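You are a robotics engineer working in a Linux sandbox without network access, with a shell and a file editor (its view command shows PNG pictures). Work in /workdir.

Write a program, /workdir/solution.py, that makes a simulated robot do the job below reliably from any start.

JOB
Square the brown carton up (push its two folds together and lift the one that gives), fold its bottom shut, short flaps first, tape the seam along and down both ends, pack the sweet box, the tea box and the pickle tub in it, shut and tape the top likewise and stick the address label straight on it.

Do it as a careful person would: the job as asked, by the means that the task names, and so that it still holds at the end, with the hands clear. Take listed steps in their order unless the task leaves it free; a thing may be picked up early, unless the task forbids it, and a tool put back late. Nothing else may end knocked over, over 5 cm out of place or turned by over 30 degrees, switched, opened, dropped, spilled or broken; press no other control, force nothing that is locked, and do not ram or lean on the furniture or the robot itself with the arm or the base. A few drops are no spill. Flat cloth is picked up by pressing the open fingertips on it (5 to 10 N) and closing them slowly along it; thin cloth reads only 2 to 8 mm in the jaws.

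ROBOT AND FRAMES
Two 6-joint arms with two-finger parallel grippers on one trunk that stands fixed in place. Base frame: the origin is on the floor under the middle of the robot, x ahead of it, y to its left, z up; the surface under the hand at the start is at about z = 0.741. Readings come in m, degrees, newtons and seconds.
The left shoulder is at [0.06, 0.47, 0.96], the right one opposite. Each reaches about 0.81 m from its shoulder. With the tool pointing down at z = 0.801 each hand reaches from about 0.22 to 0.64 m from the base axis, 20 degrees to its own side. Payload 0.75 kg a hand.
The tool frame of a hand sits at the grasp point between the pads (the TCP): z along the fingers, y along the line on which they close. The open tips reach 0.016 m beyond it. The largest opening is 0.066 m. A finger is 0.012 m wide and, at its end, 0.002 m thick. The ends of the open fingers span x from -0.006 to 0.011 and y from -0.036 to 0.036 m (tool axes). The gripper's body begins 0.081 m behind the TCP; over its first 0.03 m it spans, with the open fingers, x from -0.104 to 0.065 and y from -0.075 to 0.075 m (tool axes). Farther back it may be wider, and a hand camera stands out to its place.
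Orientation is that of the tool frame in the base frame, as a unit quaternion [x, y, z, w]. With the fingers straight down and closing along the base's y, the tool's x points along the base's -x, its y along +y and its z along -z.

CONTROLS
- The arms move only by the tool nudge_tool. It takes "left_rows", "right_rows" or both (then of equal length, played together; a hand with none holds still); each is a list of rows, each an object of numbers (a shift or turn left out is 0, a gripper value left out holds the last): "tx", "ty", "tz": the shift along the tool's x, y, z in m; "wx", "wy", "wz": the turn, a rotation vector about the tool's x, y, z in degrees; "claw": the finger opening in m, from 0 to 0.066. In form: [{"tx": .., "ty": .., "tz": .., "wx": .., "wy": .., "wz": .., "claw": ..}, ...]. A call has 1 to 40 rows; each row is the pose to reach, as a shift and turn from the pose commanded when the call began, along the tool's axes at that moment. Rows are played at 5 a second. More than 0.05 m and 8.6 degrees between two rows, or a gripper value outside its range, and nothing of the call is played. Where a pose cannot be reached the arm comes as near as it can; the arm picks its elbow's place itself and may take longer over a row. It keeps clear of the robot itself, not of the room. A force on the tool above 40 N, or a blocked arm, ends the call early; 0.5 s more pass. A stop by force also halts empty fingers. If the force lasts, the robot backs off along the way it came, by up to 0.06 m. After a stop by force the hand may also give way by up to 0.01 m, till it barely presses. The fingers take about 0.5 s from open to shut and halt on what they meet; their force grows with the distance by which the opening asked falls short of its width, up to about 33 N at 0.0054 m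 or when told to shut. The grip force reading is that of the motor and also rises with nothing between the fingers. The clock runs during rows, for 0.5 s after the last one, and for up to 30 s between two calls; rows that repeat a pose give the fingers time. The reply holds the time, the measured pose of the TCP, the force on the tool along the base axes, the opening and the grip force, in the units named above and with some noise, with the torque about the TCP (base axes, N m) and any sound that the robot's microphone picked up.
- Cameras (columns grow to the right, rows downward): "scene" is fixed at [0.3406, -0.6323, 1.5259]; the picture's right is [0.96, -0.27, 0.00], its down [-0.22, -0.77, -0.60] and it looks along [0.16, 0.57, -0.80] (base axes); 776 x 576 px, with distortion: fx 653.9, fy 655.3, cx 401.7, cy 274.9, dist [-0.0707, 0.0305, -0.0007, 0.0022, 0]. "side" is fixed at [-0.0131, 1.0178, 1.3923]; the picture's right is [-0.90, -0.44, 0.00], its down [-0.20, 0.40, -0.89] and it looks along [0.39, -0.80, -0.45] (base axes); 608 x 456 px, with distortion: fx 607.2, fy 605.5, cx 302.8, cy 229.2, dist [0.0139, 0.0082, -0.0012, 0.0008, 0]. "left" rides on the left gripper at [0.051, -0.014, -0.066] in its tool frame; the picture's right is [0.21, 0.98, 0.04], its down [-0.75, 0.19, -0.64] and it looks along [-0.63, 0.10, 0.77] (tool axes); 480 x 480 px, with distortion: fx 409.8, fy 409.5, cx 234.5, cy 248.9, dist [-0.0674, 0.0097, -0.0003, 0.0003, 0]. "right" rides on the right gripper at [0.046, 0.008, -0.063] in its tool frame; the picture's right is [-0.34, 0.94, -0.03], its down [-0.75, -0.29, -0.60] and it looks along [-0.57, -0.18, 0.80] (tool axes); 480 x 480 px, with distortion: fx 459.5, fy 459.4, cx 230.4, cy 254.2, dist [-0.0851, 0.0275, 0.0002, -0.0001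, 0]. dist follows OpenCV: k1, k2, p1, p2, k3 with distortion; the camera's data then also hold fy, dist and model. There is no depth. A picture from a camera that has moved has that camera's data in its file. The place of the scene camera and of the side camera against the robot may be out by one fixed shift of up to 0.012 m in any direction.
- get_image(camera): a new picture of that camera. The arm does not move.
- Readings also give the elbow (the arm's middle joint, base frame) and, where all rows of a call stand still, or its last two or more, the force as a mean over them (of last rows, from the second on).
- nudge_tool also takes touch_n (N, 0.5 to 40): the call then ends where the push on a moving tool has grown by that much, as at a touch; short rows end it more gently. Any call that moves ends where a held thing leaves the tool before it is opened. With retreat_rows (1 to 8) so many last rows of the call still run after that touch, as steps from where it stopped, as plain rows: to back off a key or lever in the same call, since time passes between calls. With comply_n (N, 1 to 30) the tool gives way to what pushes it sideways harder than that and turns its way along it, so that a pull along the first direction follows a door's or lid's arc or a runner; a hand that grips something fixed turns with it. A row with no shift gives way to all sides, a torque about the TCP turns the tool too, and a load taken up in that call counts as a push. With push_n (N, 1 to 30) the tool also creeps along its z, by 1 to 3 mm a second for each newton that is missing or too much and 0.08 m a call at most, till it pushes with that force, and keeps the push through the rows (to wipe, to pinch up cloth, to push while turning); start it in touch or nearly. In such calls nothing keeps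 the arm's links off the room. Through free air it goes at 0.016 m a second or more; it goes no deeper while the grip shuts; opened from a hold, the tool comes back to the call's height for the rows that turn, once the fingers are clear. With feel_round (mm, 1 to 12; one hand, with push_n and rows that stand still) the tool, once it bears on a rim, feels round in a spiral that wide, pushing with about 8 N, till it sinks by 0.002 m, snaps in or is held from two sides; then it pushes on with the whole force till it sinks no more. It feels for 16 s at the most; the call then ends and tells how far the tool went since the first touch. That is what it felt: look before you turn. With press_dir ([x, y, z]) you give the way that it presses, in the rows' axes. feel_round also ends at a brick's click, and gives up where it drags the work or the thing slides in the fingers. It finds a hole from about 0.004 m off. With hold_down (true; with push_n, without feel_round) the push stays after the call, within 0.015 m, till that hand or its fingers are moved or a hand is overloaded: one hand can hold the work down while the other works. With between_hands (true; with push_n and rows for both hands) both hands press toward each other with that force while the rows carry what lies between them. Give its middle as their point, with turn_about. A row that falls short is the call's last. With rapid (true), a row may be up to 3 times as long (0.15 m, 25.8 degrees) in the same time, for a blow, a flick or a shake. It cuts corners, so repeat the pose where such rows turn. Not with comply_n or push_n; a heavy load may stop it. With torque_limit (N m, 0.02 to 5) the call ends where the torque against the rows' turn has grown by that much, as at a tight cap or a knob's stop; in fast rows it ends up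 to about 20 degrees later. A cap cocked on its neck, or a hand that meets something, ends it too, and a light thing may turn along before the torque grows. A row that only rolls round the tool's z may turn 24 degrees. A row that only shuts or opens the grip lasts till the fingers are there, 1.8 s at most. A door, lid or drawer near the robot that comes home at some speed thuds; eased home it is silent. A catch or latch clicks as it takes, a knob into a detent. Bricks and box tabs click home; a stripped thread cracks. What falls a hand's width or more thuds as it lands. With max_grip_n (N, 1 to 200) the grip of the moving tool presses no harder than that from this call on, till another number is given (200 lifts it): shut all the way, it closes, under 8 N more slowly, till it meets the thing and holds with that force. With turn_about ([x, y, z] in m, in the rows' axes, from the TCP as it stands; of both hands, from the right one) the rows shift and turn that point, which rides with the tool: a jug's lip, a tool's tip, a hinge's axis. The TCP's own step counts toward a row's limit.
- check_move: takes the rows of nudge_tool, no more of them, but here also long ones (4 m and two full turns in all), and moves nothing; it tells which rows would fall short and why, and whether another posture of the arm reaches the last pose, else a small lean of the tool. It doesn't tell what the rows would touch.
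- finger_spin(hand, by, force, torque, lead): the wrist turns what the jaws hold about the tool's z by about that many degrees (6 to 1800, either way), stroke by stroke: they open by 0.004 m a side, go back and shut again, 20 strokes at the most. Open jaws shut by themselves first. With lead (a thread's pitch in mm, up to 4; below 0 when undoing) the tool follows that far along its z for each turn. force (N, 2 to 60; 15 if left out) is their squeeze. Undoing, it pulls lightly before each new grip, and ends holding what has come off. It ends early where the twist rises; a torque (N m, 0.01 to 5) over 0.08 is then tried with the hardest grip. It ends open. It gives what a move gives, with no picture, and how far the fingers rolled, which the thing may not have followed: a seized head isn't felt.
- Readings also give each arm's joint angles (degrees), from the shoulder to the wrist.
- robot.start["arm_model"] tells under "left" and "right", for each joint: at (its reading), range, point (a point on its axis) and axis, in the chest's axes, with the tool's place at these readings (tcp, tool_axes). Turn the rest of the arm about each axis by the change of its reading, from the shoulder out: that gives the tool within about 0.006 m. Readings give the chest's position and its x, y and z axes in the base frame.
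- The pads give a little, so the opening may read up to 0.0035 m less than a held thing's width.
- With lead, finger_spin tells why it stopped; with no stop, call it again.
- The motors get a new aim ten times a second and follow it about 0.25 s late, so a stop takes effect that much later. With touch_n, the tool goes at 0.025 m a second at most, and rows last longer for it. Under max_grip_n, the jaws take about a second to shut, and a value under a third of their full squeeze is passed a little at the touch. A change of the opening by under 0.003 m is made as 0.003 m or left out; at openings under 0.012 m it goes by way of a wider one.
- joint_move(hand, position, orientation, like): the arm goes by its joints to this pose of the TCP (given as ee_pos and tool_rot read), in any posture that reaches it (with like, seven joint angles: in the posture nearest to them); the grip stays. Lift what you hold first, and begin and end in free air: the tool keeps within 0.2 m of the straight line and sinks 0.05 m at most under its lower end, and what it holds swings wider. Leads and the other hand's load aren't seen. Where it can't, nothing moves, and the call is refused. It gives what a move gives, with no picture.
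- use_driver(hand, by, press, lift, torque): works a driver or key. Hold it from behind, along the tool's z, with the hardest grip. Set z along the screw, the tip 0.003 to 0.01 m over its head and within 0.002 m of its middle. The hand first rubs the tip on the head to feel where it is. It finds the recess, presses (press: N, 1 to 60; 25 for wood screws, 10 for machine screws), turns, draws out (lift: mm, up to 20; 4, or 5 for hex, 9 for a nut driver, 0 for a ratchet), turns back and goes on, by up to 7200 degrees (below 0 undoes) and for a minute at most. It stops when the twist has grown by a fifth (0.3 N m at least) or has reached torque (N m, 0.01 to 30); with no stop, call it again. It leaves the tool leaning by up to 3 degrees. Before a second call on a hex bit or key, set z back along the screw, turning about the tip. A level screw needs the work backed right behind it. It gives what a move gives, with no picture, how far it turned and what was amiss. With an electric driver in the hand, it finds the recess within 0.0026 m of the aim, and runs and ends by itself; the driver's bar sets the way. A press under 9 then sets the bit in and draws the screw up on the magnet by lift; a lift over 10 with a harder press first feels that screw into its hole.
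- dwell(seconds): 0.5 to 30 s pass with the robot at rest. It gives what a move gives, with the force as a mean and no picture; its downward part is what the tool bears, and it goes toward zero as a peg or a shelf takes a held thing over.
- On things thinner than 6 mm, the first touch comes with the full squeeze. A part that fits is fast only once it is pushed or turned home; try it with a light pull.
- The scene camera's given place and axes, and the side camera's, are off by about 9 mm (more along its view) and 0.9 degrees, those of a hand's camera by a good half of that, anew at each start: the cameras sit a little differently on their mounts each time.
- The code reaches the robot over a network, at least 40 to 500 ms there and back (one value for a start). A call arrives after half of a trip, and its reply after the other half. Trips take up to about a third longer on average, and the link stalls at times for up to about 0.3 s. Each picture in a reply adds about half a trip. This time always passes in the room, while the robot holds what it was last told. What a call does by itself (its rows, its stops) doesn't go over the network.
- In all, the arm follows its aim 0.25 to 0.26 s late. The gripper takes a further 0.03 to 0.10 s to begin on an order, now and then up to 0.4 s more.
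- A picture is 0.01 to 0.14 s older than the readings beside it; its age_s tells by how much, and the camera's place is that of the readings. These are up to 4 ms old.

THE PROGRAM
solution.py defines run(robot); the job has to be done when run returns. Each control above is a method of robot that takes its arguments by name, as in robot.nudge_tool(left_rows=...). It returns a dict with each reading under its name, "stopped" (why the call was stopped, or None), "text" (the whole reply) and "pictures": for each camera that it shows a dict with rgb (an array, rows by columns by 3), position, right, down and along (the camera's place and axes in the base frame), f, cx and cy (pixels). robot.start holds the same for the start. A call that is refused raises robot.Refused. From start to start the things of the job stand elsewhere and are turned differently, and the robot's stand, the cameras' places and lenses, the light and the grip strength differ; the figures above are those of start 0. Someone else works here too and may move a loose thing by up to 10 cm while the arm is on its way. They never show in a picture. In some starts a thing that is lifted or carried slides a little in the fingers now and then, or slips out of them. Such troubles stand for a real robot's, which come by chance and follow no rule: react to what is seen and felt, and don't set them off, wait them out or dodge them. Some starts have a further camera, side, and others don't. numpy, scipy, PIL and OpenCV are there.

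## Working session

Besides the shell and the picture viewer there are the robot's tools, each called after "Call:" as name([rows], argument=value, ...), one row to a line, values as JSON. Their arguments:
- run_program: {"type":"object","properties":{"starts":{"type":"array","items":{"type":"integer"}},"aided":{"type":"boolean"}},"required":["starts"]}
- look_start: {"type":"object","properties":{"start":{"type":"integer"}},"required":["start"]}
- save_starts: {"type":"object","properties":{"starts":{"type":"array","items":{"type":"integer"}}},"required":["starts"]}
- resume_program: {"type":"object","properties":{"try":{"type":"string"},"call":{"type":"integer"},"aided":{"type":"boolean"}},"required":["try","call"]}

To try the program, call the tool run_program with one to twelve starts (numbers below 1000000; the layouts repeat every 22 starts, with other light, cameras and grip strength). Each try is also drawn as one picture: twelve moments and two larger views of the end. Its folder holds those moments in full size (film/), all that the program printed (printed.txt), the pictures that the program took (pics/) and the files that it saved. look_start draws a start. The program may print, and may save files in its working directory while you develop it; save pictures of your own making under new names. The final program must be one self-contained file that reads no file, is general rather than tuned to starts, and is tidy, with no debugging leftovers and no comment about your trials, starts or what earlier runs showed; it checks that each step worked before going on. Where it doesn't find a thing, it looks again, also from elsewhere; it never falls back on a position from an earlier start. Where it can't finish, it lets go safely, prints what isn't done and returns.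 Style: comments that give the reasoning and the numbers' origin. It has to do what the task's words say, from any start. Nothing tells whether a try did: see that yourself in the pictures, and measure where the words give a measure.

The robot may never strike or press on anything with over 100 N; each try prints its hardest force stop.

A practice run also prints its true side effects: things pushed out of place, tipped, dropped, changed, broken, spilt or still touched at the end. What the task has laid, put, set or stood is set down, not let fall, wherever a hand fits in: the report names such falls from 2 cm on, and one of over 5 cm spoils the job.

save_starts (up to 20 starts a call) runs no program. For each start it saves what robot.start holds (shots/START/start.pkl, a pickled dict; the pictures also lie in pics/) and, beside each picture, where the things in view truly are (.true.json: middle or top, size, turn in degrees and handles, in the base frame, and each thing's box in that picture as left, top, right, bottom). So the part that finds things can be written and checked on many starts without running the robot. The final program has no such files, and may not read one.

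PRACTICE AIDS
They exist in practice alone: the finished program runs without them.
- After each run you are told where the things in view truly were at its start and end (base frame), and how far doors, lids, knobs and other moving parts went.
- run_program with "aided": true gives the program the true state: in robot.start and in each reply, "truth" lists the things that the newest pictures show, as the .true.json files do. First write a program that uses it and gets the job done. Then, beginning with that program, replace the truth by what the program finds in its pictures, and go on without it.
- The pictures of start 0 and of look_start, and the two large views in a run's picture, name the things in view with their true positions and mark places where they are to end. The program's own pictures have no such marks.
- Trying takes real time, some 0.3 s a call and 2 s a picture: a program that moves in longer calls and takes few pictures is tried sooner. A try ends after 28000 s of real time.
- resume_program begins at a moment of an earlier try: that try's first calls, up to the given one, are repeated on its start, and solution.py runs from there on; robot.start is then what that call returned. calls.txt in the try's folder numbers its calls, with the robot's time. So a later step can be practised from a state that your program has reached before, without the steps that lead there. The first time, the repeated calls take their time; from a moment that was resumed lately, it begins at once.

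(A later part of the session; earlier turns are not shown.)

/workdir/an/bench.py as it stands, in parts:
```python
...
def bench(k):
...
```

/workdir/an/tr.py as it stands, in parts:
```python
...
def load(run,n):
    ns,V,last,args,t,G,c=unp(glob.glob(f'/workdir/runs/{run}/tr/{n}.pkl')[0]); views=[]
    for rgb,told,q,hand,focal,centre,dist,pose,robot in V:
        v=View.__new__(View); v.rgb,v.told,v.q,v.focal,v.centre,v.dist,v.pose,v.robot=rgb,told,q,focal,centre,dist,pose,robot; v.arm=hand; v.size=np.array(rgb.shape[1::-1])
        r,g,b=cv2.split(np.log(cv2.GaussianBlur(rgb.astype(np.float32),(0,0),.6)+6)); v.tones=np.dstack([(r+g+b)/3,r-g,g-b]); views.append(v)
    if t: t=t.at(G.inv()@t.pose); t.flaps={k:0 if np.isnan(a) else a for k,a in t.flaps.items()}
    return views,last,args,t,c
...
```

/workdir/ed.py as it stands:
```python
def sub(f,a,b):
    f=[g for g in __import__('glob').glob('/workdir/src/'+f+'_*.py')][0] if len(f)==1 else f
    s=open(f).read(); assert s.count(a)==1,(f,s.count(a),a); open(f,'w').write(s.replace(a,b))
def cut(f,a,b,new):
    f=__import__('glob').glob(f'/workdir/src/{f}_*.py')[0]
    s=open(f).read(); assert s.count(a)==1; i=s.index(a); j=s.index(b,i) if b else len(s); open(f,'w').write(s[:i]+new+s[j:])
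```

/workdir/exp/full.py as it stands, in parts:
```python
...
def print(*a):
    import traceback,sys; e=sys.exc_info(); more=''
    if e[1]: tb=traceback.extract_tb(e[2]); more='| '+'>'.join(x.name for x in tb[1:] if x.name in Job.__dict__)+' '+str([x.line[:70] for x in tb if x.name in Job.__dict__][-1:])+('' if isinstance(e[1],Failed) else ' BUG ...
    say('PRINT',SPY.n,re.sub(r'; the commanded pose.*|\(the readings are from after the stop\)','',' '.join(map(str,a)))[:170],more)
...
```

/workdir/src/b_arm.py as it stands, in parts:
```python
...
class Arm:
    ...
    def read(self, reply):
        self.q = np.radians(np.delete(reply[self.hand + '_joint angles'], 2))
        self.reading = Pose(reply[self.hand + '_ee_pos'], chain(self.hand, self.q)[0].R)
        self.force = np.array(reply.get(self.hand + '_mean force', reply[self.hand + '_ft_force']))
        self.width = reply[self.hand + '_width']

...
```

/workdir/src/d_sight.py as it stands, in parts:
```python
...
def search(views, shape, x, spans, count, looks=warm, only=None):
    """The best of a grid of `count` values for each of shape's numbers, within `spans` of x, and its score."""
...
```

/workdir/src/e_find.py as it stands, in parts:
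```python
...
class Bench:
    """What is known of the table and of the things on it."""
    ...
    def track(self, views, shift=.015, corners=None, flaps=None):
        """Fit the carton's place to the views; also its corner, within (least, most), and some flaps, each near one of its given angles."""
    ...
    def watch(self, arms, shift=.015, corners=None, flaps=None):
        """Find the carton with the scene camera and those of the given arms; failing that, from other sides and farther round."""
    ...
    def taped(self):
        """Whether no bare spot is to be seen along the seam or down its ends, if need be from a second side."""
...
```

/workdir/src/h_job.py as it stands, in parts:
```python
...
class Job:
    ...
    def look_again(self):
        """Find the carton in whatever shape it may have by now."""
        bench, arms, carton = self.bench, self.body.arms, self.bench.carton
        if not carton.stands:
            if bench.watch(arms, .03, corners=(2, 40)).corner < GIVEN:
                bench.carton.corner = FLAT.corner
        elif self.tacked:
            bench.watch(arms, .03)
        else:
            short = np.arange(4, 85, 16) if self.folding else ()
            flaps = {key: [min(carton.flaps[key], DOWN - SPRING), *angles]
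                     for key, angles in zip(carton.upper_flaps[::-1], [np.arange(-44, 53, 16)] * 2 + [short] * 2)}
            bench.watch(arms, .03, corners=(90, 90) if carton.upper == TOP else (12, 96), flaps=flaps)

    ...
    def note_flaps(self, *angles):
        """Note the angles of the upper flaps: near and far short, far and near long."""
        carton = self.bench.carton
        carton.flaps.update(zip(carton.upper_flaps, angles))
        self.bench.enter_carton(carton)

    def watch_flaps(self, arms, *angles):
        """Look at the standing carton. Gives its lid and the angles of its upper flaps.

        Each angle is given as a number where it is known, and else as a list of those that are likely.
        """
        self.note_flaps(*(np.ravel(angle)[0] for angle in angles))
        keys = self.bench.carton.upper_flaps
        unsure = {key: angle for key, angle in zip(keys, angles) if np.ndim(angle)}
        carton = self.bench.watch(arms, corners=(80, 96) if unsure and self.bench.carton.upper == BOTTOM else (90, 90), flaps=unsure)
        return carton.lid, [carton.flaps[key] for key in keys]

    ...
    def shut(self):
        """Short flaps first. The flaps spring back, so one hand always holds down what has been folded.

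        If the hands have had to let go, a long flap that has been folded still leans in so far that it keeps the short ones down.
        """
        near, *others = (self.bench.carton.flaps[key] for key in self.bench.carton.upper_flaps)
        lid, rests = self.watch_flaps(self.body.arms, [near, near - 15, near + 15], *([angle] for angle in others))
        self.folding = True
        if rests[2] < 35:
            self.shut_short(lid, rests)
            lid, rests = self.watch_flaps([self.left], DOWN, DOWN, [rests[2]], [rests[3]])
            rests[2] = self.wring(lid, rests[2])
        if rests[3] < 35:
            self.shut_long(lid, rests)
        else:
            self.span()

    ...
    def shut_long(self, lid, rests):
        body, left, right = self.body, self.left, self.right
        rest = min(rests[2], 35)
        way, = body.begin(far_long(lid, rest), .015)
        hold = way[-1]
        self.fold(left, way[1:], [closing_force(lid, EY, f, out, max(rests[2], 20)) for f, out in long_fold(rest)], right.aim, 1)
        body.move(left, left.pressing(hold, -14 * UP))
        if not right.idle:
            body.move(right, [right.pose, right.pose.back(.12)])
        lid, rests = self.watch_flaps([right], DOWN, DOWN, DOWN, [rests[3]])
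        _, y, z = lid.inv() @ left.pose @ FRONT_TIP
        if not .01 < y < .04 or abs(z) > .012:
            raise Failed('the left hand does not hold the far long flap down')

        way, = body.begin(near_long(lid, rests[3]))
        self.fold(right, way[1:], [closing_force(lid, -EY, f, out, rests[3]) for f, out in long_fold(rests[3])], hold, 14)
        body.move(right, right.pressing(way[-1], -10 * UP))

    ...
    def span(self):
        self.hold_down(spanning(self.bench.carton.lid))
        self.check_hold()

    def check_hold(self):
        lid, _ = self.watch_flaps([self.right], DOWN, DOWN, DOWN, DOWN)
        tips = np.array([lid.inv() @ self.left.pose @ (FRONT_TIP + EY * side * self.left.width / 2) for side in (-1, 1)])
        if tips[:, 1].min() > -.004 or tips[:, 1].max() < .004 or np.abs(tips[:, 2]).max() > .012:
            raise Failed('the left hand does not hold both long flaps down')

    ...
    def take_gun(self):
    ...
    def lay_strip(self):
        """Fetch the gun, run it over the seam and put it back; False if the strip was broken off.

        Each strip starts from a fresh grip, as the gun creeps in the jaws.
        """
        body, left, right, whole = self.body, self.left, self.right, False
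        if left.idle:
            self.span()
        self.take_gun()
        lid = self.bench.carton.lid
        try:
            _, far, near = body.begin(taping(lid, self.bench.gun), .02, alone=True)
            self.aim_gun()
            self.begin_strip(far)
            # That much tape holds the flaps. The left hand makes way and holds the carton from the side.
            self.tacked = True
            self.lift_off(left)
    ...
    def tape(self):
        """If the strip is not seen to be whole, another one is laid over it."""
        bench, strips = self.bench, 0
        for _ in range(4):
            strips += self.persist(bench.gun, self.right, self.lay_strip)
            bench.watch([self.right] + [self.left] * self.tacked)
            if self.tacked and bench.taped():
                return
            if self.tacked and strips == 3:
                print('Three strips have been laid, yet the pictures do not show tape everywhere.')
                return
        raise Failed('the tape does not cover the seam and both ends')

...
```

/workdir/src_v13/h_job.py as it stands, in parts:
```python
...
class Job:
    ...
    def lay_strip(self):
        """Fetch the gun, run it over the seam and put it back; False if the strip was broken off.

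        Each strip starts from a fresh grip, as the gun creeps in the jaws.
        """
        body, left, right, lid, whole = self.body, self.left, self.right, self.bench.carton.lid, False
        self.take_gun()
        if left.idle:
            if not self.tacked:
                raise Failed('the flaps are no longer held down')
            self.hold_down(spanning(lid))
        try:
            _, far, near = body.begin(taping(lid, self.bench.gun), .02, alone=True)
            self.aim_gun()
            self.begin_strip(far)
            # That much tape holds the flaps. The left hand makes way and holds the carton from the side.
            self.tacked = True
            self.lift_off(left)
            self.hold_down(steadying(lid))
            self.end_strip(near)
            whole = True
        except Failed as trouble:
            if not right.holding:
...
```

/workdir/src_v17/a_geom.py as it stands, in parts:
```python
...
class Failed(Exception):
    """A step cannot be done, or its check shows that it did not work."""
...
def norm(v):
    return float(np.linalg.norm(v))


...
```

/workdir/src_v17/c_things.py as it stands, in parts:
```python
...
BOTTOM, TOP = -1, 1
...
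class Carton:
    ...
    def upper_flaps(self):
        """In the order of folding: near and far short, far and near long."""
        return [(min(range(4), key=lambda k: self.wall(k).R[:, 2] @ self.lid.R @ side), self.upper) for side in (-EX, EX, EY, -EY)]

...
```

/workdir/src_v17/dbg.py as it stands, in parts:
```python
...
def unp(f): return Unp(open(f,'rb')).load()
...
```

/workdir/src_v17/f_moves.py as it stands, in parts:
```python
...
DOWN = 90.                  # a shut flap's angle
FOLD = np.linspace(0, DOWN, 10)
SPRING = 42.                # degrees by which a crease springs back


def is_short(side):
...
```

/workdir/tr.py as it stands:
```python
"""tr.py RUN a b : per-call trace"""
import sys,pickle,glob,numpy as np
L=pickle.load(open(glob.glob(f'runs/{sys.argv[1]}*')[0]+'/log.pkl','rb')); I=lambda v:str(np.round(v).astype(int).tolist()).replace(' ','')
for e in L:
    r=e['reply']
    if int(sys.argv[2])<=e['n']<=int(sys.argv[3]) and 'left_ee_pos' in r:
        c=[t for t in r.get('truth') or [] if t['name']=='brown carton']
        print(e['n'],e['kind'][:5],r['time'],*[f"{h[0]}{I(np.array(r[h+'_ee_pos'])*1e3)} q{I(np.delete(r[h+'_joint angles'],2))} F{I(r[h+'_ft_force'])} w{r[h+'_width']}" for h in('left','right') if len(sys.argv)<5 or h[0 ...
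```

View /workdir/v/a.png

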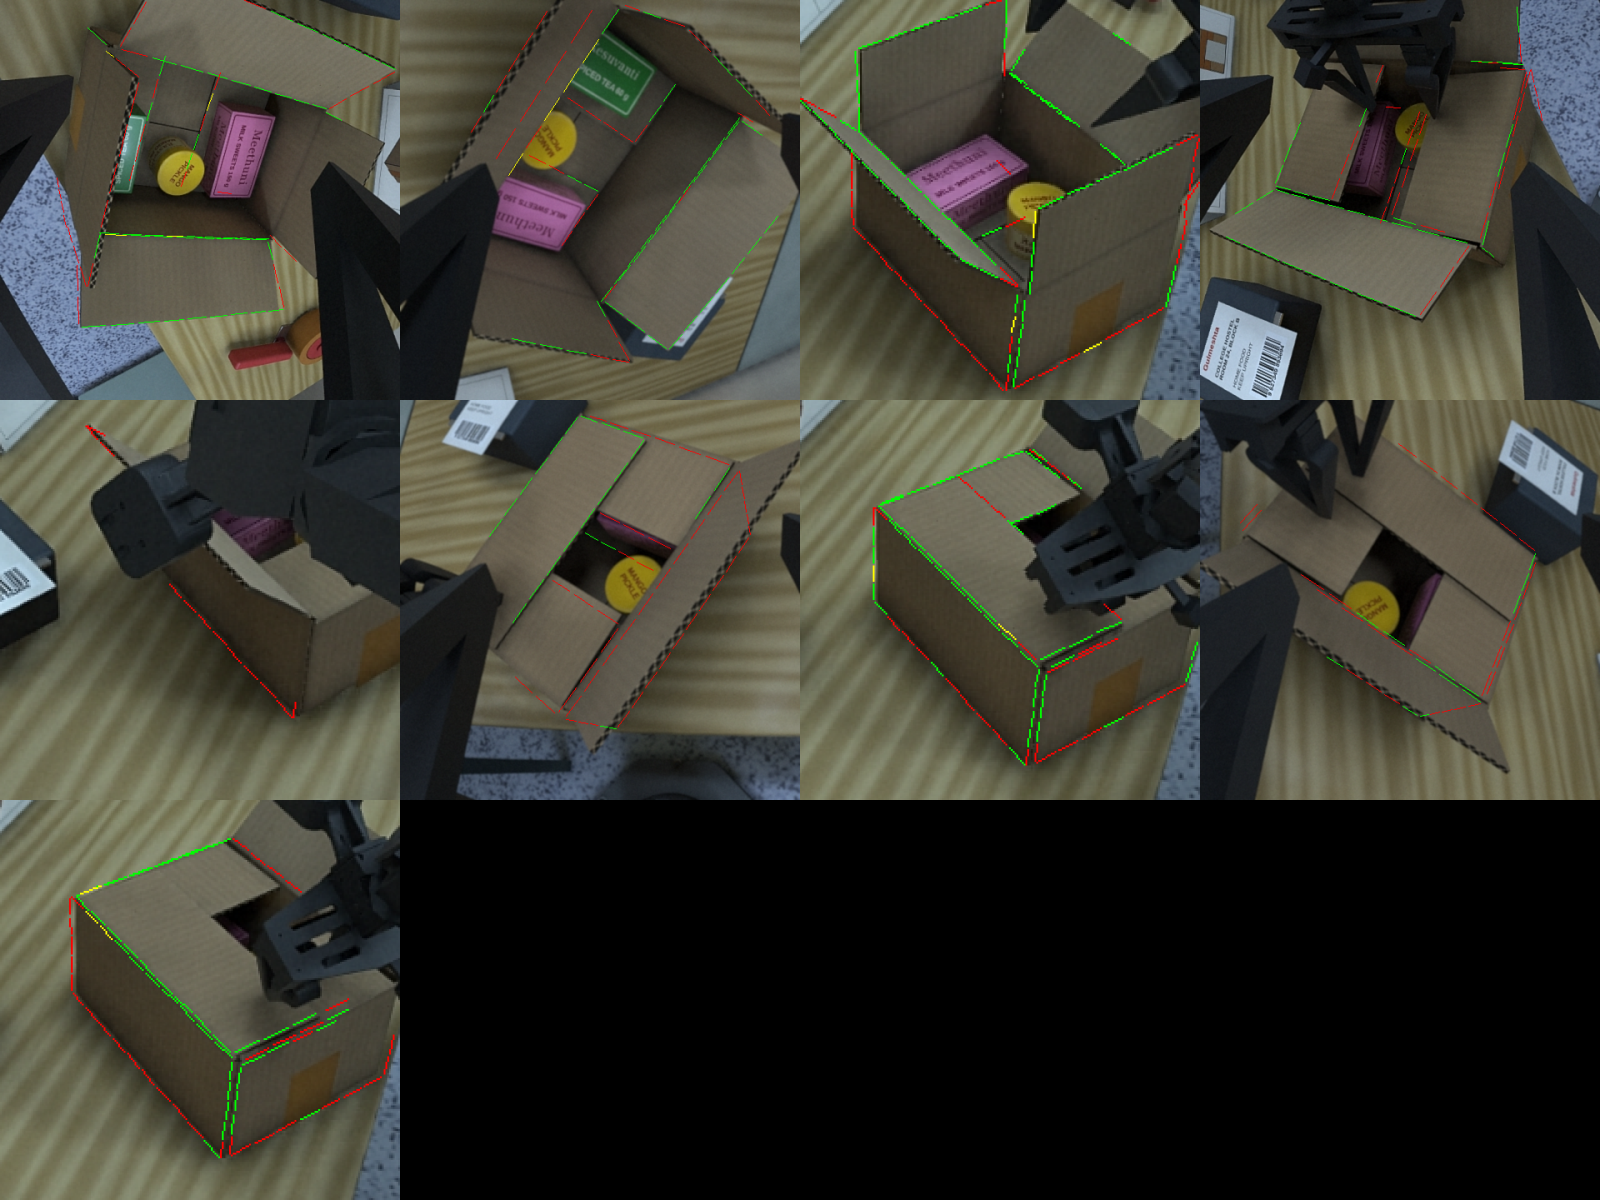

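```bash
cd /workdir && cat > an/nlest.py <<'EOF'
import glob,re,numpy as np
E={}
for d in sorted(glob.glob('runs/08[014]_*')+glob.glob('runs/091*')):
    s=open(d+'/log.txt').read()
    for end in ('bottom','top'):
        m=re.search(f'-- shutting the {end}\n(.*?)(\n--|$)',s,re.S)
        if not m or 'PRINT' in m[1]: continue
        T=re.findall(r'track #(\d+).* flaps (\[.*?\]) \| .* flaps (\[.*?\])',m[1])
        if len(T)!=4: continue
        for k,(n,a,b) in enumerate(T[:3]):
            a=eval(a); b=eval(b,{'nan':np.nan}); E.setdefault((end,k),[]).append((a[-1]-b[-1],b[-1],(a[-2]-b[-2]) if k<2 else 0))
for k,v in E.items():
    v=np.array(v); f=lambda x:np.nanpercentile(x,[0,5,50,95,100]).round()
    print(k,len(v),'near err',f(v[:,0]),'true',f(v[:,1]),'far err',f(v[:,2]))
EOF
python3 an/nlest.py 2>/dev/null; sed -n '/^-- shutting the bottom/,/^-- taping/p' runs/091_start153/log.txt | grep "^track\|PRINT" | cut -c1-170; ./py an/calls.py 091_start153/ 246 256
```

```text
('bottom', 0) 44 near err [-2. -1.  0.  2.  3.] true [-1. -1.  0.  0.  0.] far err [-5. -3.  0.  2.  3.]
('bottom', 1) 44 near err [-8. -6. -1.  4.  8.] true [-2. -2. -1.  1.  1.] far err [-9. -5. -1.  2.  2.]
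('bottom', 2) 44 near err [-1.  1.  2.  3.  4.] true [-2. -1.  0.  1.  1.] far err [0. 0. 0. 0. 0.]
('top', 0) 38 near err [-2. -1.  0.  1. 10.] true [-52. -47. -44. -43. -42.] far err [-1. -1.  0.  1.  2.]
('top', 1) 38 near err [-8. -4.  0.  9. 21.] true [-52. -47. -44. -43. -42.] far err [nan nan nan nan nan]
('top', 2) 38 near err [-2. -1.  0.  2. 20.] true [-52. -47. -44. -43. -42.] far err [0. 0. 0. 0. 0.]
track #214 v3 1s share 0.70 moved [5,1,2] 0 corner 86 flaps [53,0,-5,-1] | ERR [1,2,1] -0.1 true corner 87 tilt 0 flaps [52,0,-4,-0]
track #234 v2 0s share 0.54 moved [-6,-5,-4] -3 corner 88 flaps [-9,3] | ERR [2,-1,-4] -0.3 true corner 88 tilt 0 flaps [-4,-2]
track #253 v2 0s share 0.27 | ERR [13,38,-4] -13.5 true corner 88 tilt 0 flaps [-1]
track #257 v2 3s share 0.44 moved [-12,-40,2] 13 corner 89 flaps [3] | ERR [2,-3,-2] -0.9 true corner 88 tilt 0 flaps [-1]
PRINT 257 Trouble with shutting the bottom: the left hand does not hold the far long flap down | shut>shut_long ["raise Failed('the left hand does not hold the far long f
track #271 v3 6s share 0.65 moved [-3,-6,1] 4 corner 87 flaps [-1,22,89,73] | ERR [0,1,0] -0.0 true corner 88 tilt 0 flaps [-1,22,88,77]
track #278 v3 1s share 0.67 moved [0,0,0] -0 corner 87 flaps [78,89,22,-1] | ERR [1,1,0] -0.1 true corner 88 tilt 0 flaps [77,88,22,-1]
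track #295 v2 0s share 0.71 moved [0,-1,0] 0 corner 87 flaps [22,-1] | ERR [1,1,-1] -0.1 true corner 88 tilt 0 flaps [22,-1]
track #315 v2 0s share 0.51 moved [-2,-3,-1] 1 corner 87 flaps [2] | ERR [0,0,-1] 0.8 true corner 88 tilt 0 flaps [1]
track #326 v2 0s share 0.46 moved [-2,3,-1] -1 corner 90 flaps [] | ERR [-2,2,-2] 0.3 true corner 88 tilt 0 flaps []
246 j l0 [372,43,972] F[-4,6,-1] w0 C[360,-128,865] y-28 t90 w89 [97,100,-1,23]  
247 n l26 [353,-6,905] F[1,1,6] w0 r26 [394,-80,907] F[2,3,2] w66 C[364,-174,865] y-14 t90 w87 [98,99,-1,23]  
248 n l2 [352,-5,904] F[2,0,11] w0 C[364,-174,865] y-14 t90 w87 [98,99,-1,23]  
249 n r7 [383,-101,1023] F[0,0,-3] w66 C[364,-175,865] y-14 t90 w88 [78,88,-1,23]  
250 j r0 [297,-185,1088] F[2,3,2] w66 C[364,-175,865] y-14 t90 w88 [78,88,-1,23]  
251 d C[364,-175,865] y-14 t90 w88 [78,88,-1,23]  
252 g right C[364,-175,865] y-14 t90 w88 [78,88,-1,23]  
253 g scene C[364,-175,865] y-14 t90 w88 [78,88,-1,23]  
254 j r0 [198,-138,1119] F[1,0,-3] w66 C[364,-175,865] y-14 t90 w88 [78,88,-1,23]  
255 d C[364,-175,865] y-14 t90 w88 [78,88,-1,23]  
256 g right C[364,-175,865] y-14 t90 w88 [78,88,-1,23]  
```

```bash
cd /workdir && cat > /tmp/e4.py <<'EOF'
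from ed import sub
sub('h',"lid, rests = self.watch_flaps([self.left], DOWN, DOWN, [rests[2]], [rests[3]])","lid, rests = self.watch_flaps([self.left], DOWN, DOWN, [rests[2]], rests[3])")
sub('h',"lid, rests = self.watch_flaps([right], DOWN, DOWN, DOWN, [rests[3]])","lid, rests = self.watch_flaps([right], DOWN, DOWN, DOWN, [rests[3], rests[3] - 15])")
sub('h',"""        carton = self.bench.watch(arms, corners=(80, 96) if unsure and self.bench.carton.upper == BOTTOM else (90, 90), flaps=unsure)
""","""        # Shut bottom flaps keep the carton square.
        square = all(self.bench.carton.flaps[k, BOTTOM] == DOWN for k in range(4))
        carton = self.bench.watch(arms, corners=(90, 90) if square else (80, 96), flaps=unsure)
""")
sub('h',"""        lid, _ = self.watch_flaps([self.right], DOWN, DOWN, DOWN, DOWN)
""","""        lid, rests = self.watch_flaps([self.right], DOWN, DOWN, DOWN, [DOWN, *AJAR])
        if rests[3] < DOWN - SPRING / 2:
            raise Failed('the near long flap is not down')
        self.note_flaps(DOWN, DOWN, DOWN, DOWN)
""")
sub('h',"[np.arange(-44, 53, 16)] * 2","[AJAR] * 2")
sub('f',"""SPRING = 42.                # degrees by which a crease springs back
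""","""SPRING = 42.                # degrees by which a crease springs back
AJAR = range(-44, 53, 16)   # about where a long flap may stand that nothing holds down
""")
sub('h',"""        if left.idle:
            self.span()
        self.take_gun()""","""        if left.idle:
            self.regain_hold()
        self.take_gun()""")
sub('h',"""    def check_hold(self):""","""    def regain_hold(self):
        carton = self.bench.carton
        if min(carton.flaps[key] for key in carton.upper_flaps[2:]) < FOLDED:
            self.shut()
        else:
            self.span()

    def check_hold(self):""")
sub('h',"        if rests[2] < 35:","        if rests[2] < FOLDED:")
sub('h',"        if rests[3] < 35:","        if rests[3] < FOLDED:")
sub('h',"rest = min(rests[2], 35)","rest = min(rests[2], FOLDED)")
sub('f',"AJAR = range","FOLDED = 35.                # a flap that leans in by more than this has been right down\nAJAR = range")
sub('h',"""            bench.watch([self.right] + [self.left] * self.tacked)
            if self.tacked and bench.taped():
                return
            if self.tacked and strips == 3:""","""            if not self.tacked:
                self.check_hold()
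                continue
            bench.watch(self.body.arms[::-1])
            if bench.taped():
                return
            if strips == 3:""")
EOF
./py /tmp/e4.py; cat > an/chk.py <<'EOF'
import dev,re
from dev import *
exec(open('an/tr.py').read().split('def draw')[0].split('from dev import *')[1])
class B: things={}
def redo(run,n,angles,corners=None):
    J=unp(f'runs/{run}/ck_s2.pkl')[2]; body=B(); body.casts={(k.hand if k else None):v for k,v in (getattr(J.body,'casts',None) or J.bench.sight.casts).items()}
    views,last,args,t,c=load(run,n)
    for v in views: v.body=body
    b=Bench.__new__(Bench); b.body=body; b.carton=last; key=last.upper_flaps[3]; d=b.track(views,args[0],args[1],{key:angles(last.flaps[key])})
    return (round(d.flaps[key]),round(norm((d.middle-t.middle)[:2])*1e3),round(norm((c.middle-t.middle)[:2])*1e3)) if d and c and t else None
A=[];C=[]
for d in sorted(glob.glob('runs/08[14]_*')+glob.glob('runs/091*'))[int(sys.argv[1])::2]:
    s=open(d+'/log.txt').read()
    for end in ('bottom','top'):
        m=re.search(f'-- shutting the {end}\n(.*?)(\n--|$)',s,re.S)
        if not m: continue
        T=re.findall(r'track #(\d+)',m[1]); r=redo(d[5:],T[-1],lambda a:[DOWN,*AJAR]); q=redo(d[5:],T[-2],lambda a:[a,a-15]); A.append(r); C.append(q)
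        if not r or r[0]<84 or r[1]>r[2]+2 or not q or abs(q[0]+44*(end=='top'))>6: print(d,end,r,q,flush=True)
print(len(A),np.mean([a for a in A if a],0))
if sys.argv[1]=='0': print([redo('091_start204',n,lambda a:[DOWN,*AJAR]) for n in re.findall(r'track #(\d+) v2',open('runs/091_start204/log.txt').read().split('-- taping the top')[1])])
EOF
(OMP_NUM_THREADS=1 ./py an/chk.py 1 > /tmp/r1.txt 2>&1 &); OMP_NUM_THREADS=1 ./py an/chk.py 0; cat /tmp/r1.txt
```

```text
runs/081_start52 bottom (21, 5, 4) (1, 3, 3)
runs/081_start52 top (-6, 7, 7) (49, 4, 4)
runs/081_start82 bottom (18, 3, 3) (1, 2, 2)
runs/081_start82 top (18, 3, 3) (-44, 1, 1)
runs/084_start104 bottom (17, 1, 0) (3, 1, 1)
runs/084_start104 top (18, 4, 2) (-42, 1, 1)
runs/084_start106 bottom (19, 2, 2) (3, 1, 1)
runs/084_start106 top (20, 2, 1) (-44, 1, 1)
runs/084_start110 bottom (18, 3, 3) (0, 2, 2)
runs/084_start115 top (17, 5, 1) (-44, 1, 1)
runs/091_start121 bottom (17, 5, 3) (3, 2, 2)
runs/091_start159 bottom (18, 4, 3) (2, 1, 1)
runs/091_start159 top (19, 1, 1) (-54, 2, 2)
runs/091_start188 bottom (17, 4, 3) (2, 2, 2)
runs/091_start188 top (-12, 4, 2) (-46, 1, 2)
runs/091_start191 bottom (16, 2, 2) (1, 1, 1)
32 [51.94  2.72  2.38]
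[(89, 8, 7), (94, 7, 7), (89, 7, 7), (94, 6, 7), (13, 7, 7), (88, 9, 9), (94, 6, 6), (90, 7, 7), (88, 9, 9), (89, 6, 6), (88, 9, 9), (88, 9, 9), (94, 5, 6), (95, 6, 7), (88, 6, 5), (88, 9, 6), (95, 6, 6), (89, 9, 9), (89, 8, 8)]
runs/081_start47 top (18, 5, 2) (-47, 2, 2)
runs/081_start64 bottom (17, 4, 3) (0, 2, 2)
runs/081_start64 top (0, 3, 3) (49, 2, 2)
runs/081_start74 bottom (19, 3, 4) (2, 2, 2)
runs/081_start74 top (17, 4, 4) (-45, 1, 1)
runs/081_start86 bottom (16, 1, 1) (1, 1, 1)
runs/081_start90 top (19, 4, 1) (-44, 3, 3)
runs/084_start105 bottom (19, 4, 5) (1, 2, 2)
runs/084_start105 top (20, 5, 4) (-45, 2, 2)
runs/084_start107 bottom (17, 6, 6) (2, 1, 1)
runs/084_start107 top (17, 6, 2) (-45, 3, 3)
runs/084_start114 bottom (16, 3, 3) (1, 1, 1)
runs/084_start114 top (16, 4, 0) (-47, 2, 2)
runs/084_start116 bottom (18, 8, 8) (3, 1, 1)
runs/084_start116 top (18, 8, 2) (-45, 4, 4)
runs/084_start87 bottom (18, 2, 2) (-3, 2, 2)
runs/084_start87 top (17, 3, 3) (-45, 1, 1)
runs/091_start134 bottom (21, 4, 4) (2, 2, 2)
runs/091_start134 top (18, 5, 3) (-42, 2, 2)
runs/091_start153 bottom (25, 3, 3) (2, 0, 0)
runs/091_start153 top (17, 3, 3) (-44, 1, 1)
runs/091_start185 top (16, 7, 3) (-45, 3, 3)
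runs/091_start189 bottom (16, 2, 2) (2, 1, 1)
runs/091_start189 top (19, 3, 3) (-45, 3, 3)
runs/091_start204 top (-43, 2, 4) (-43, 1, 2)
33 [32.91  3.58  2.91]
```

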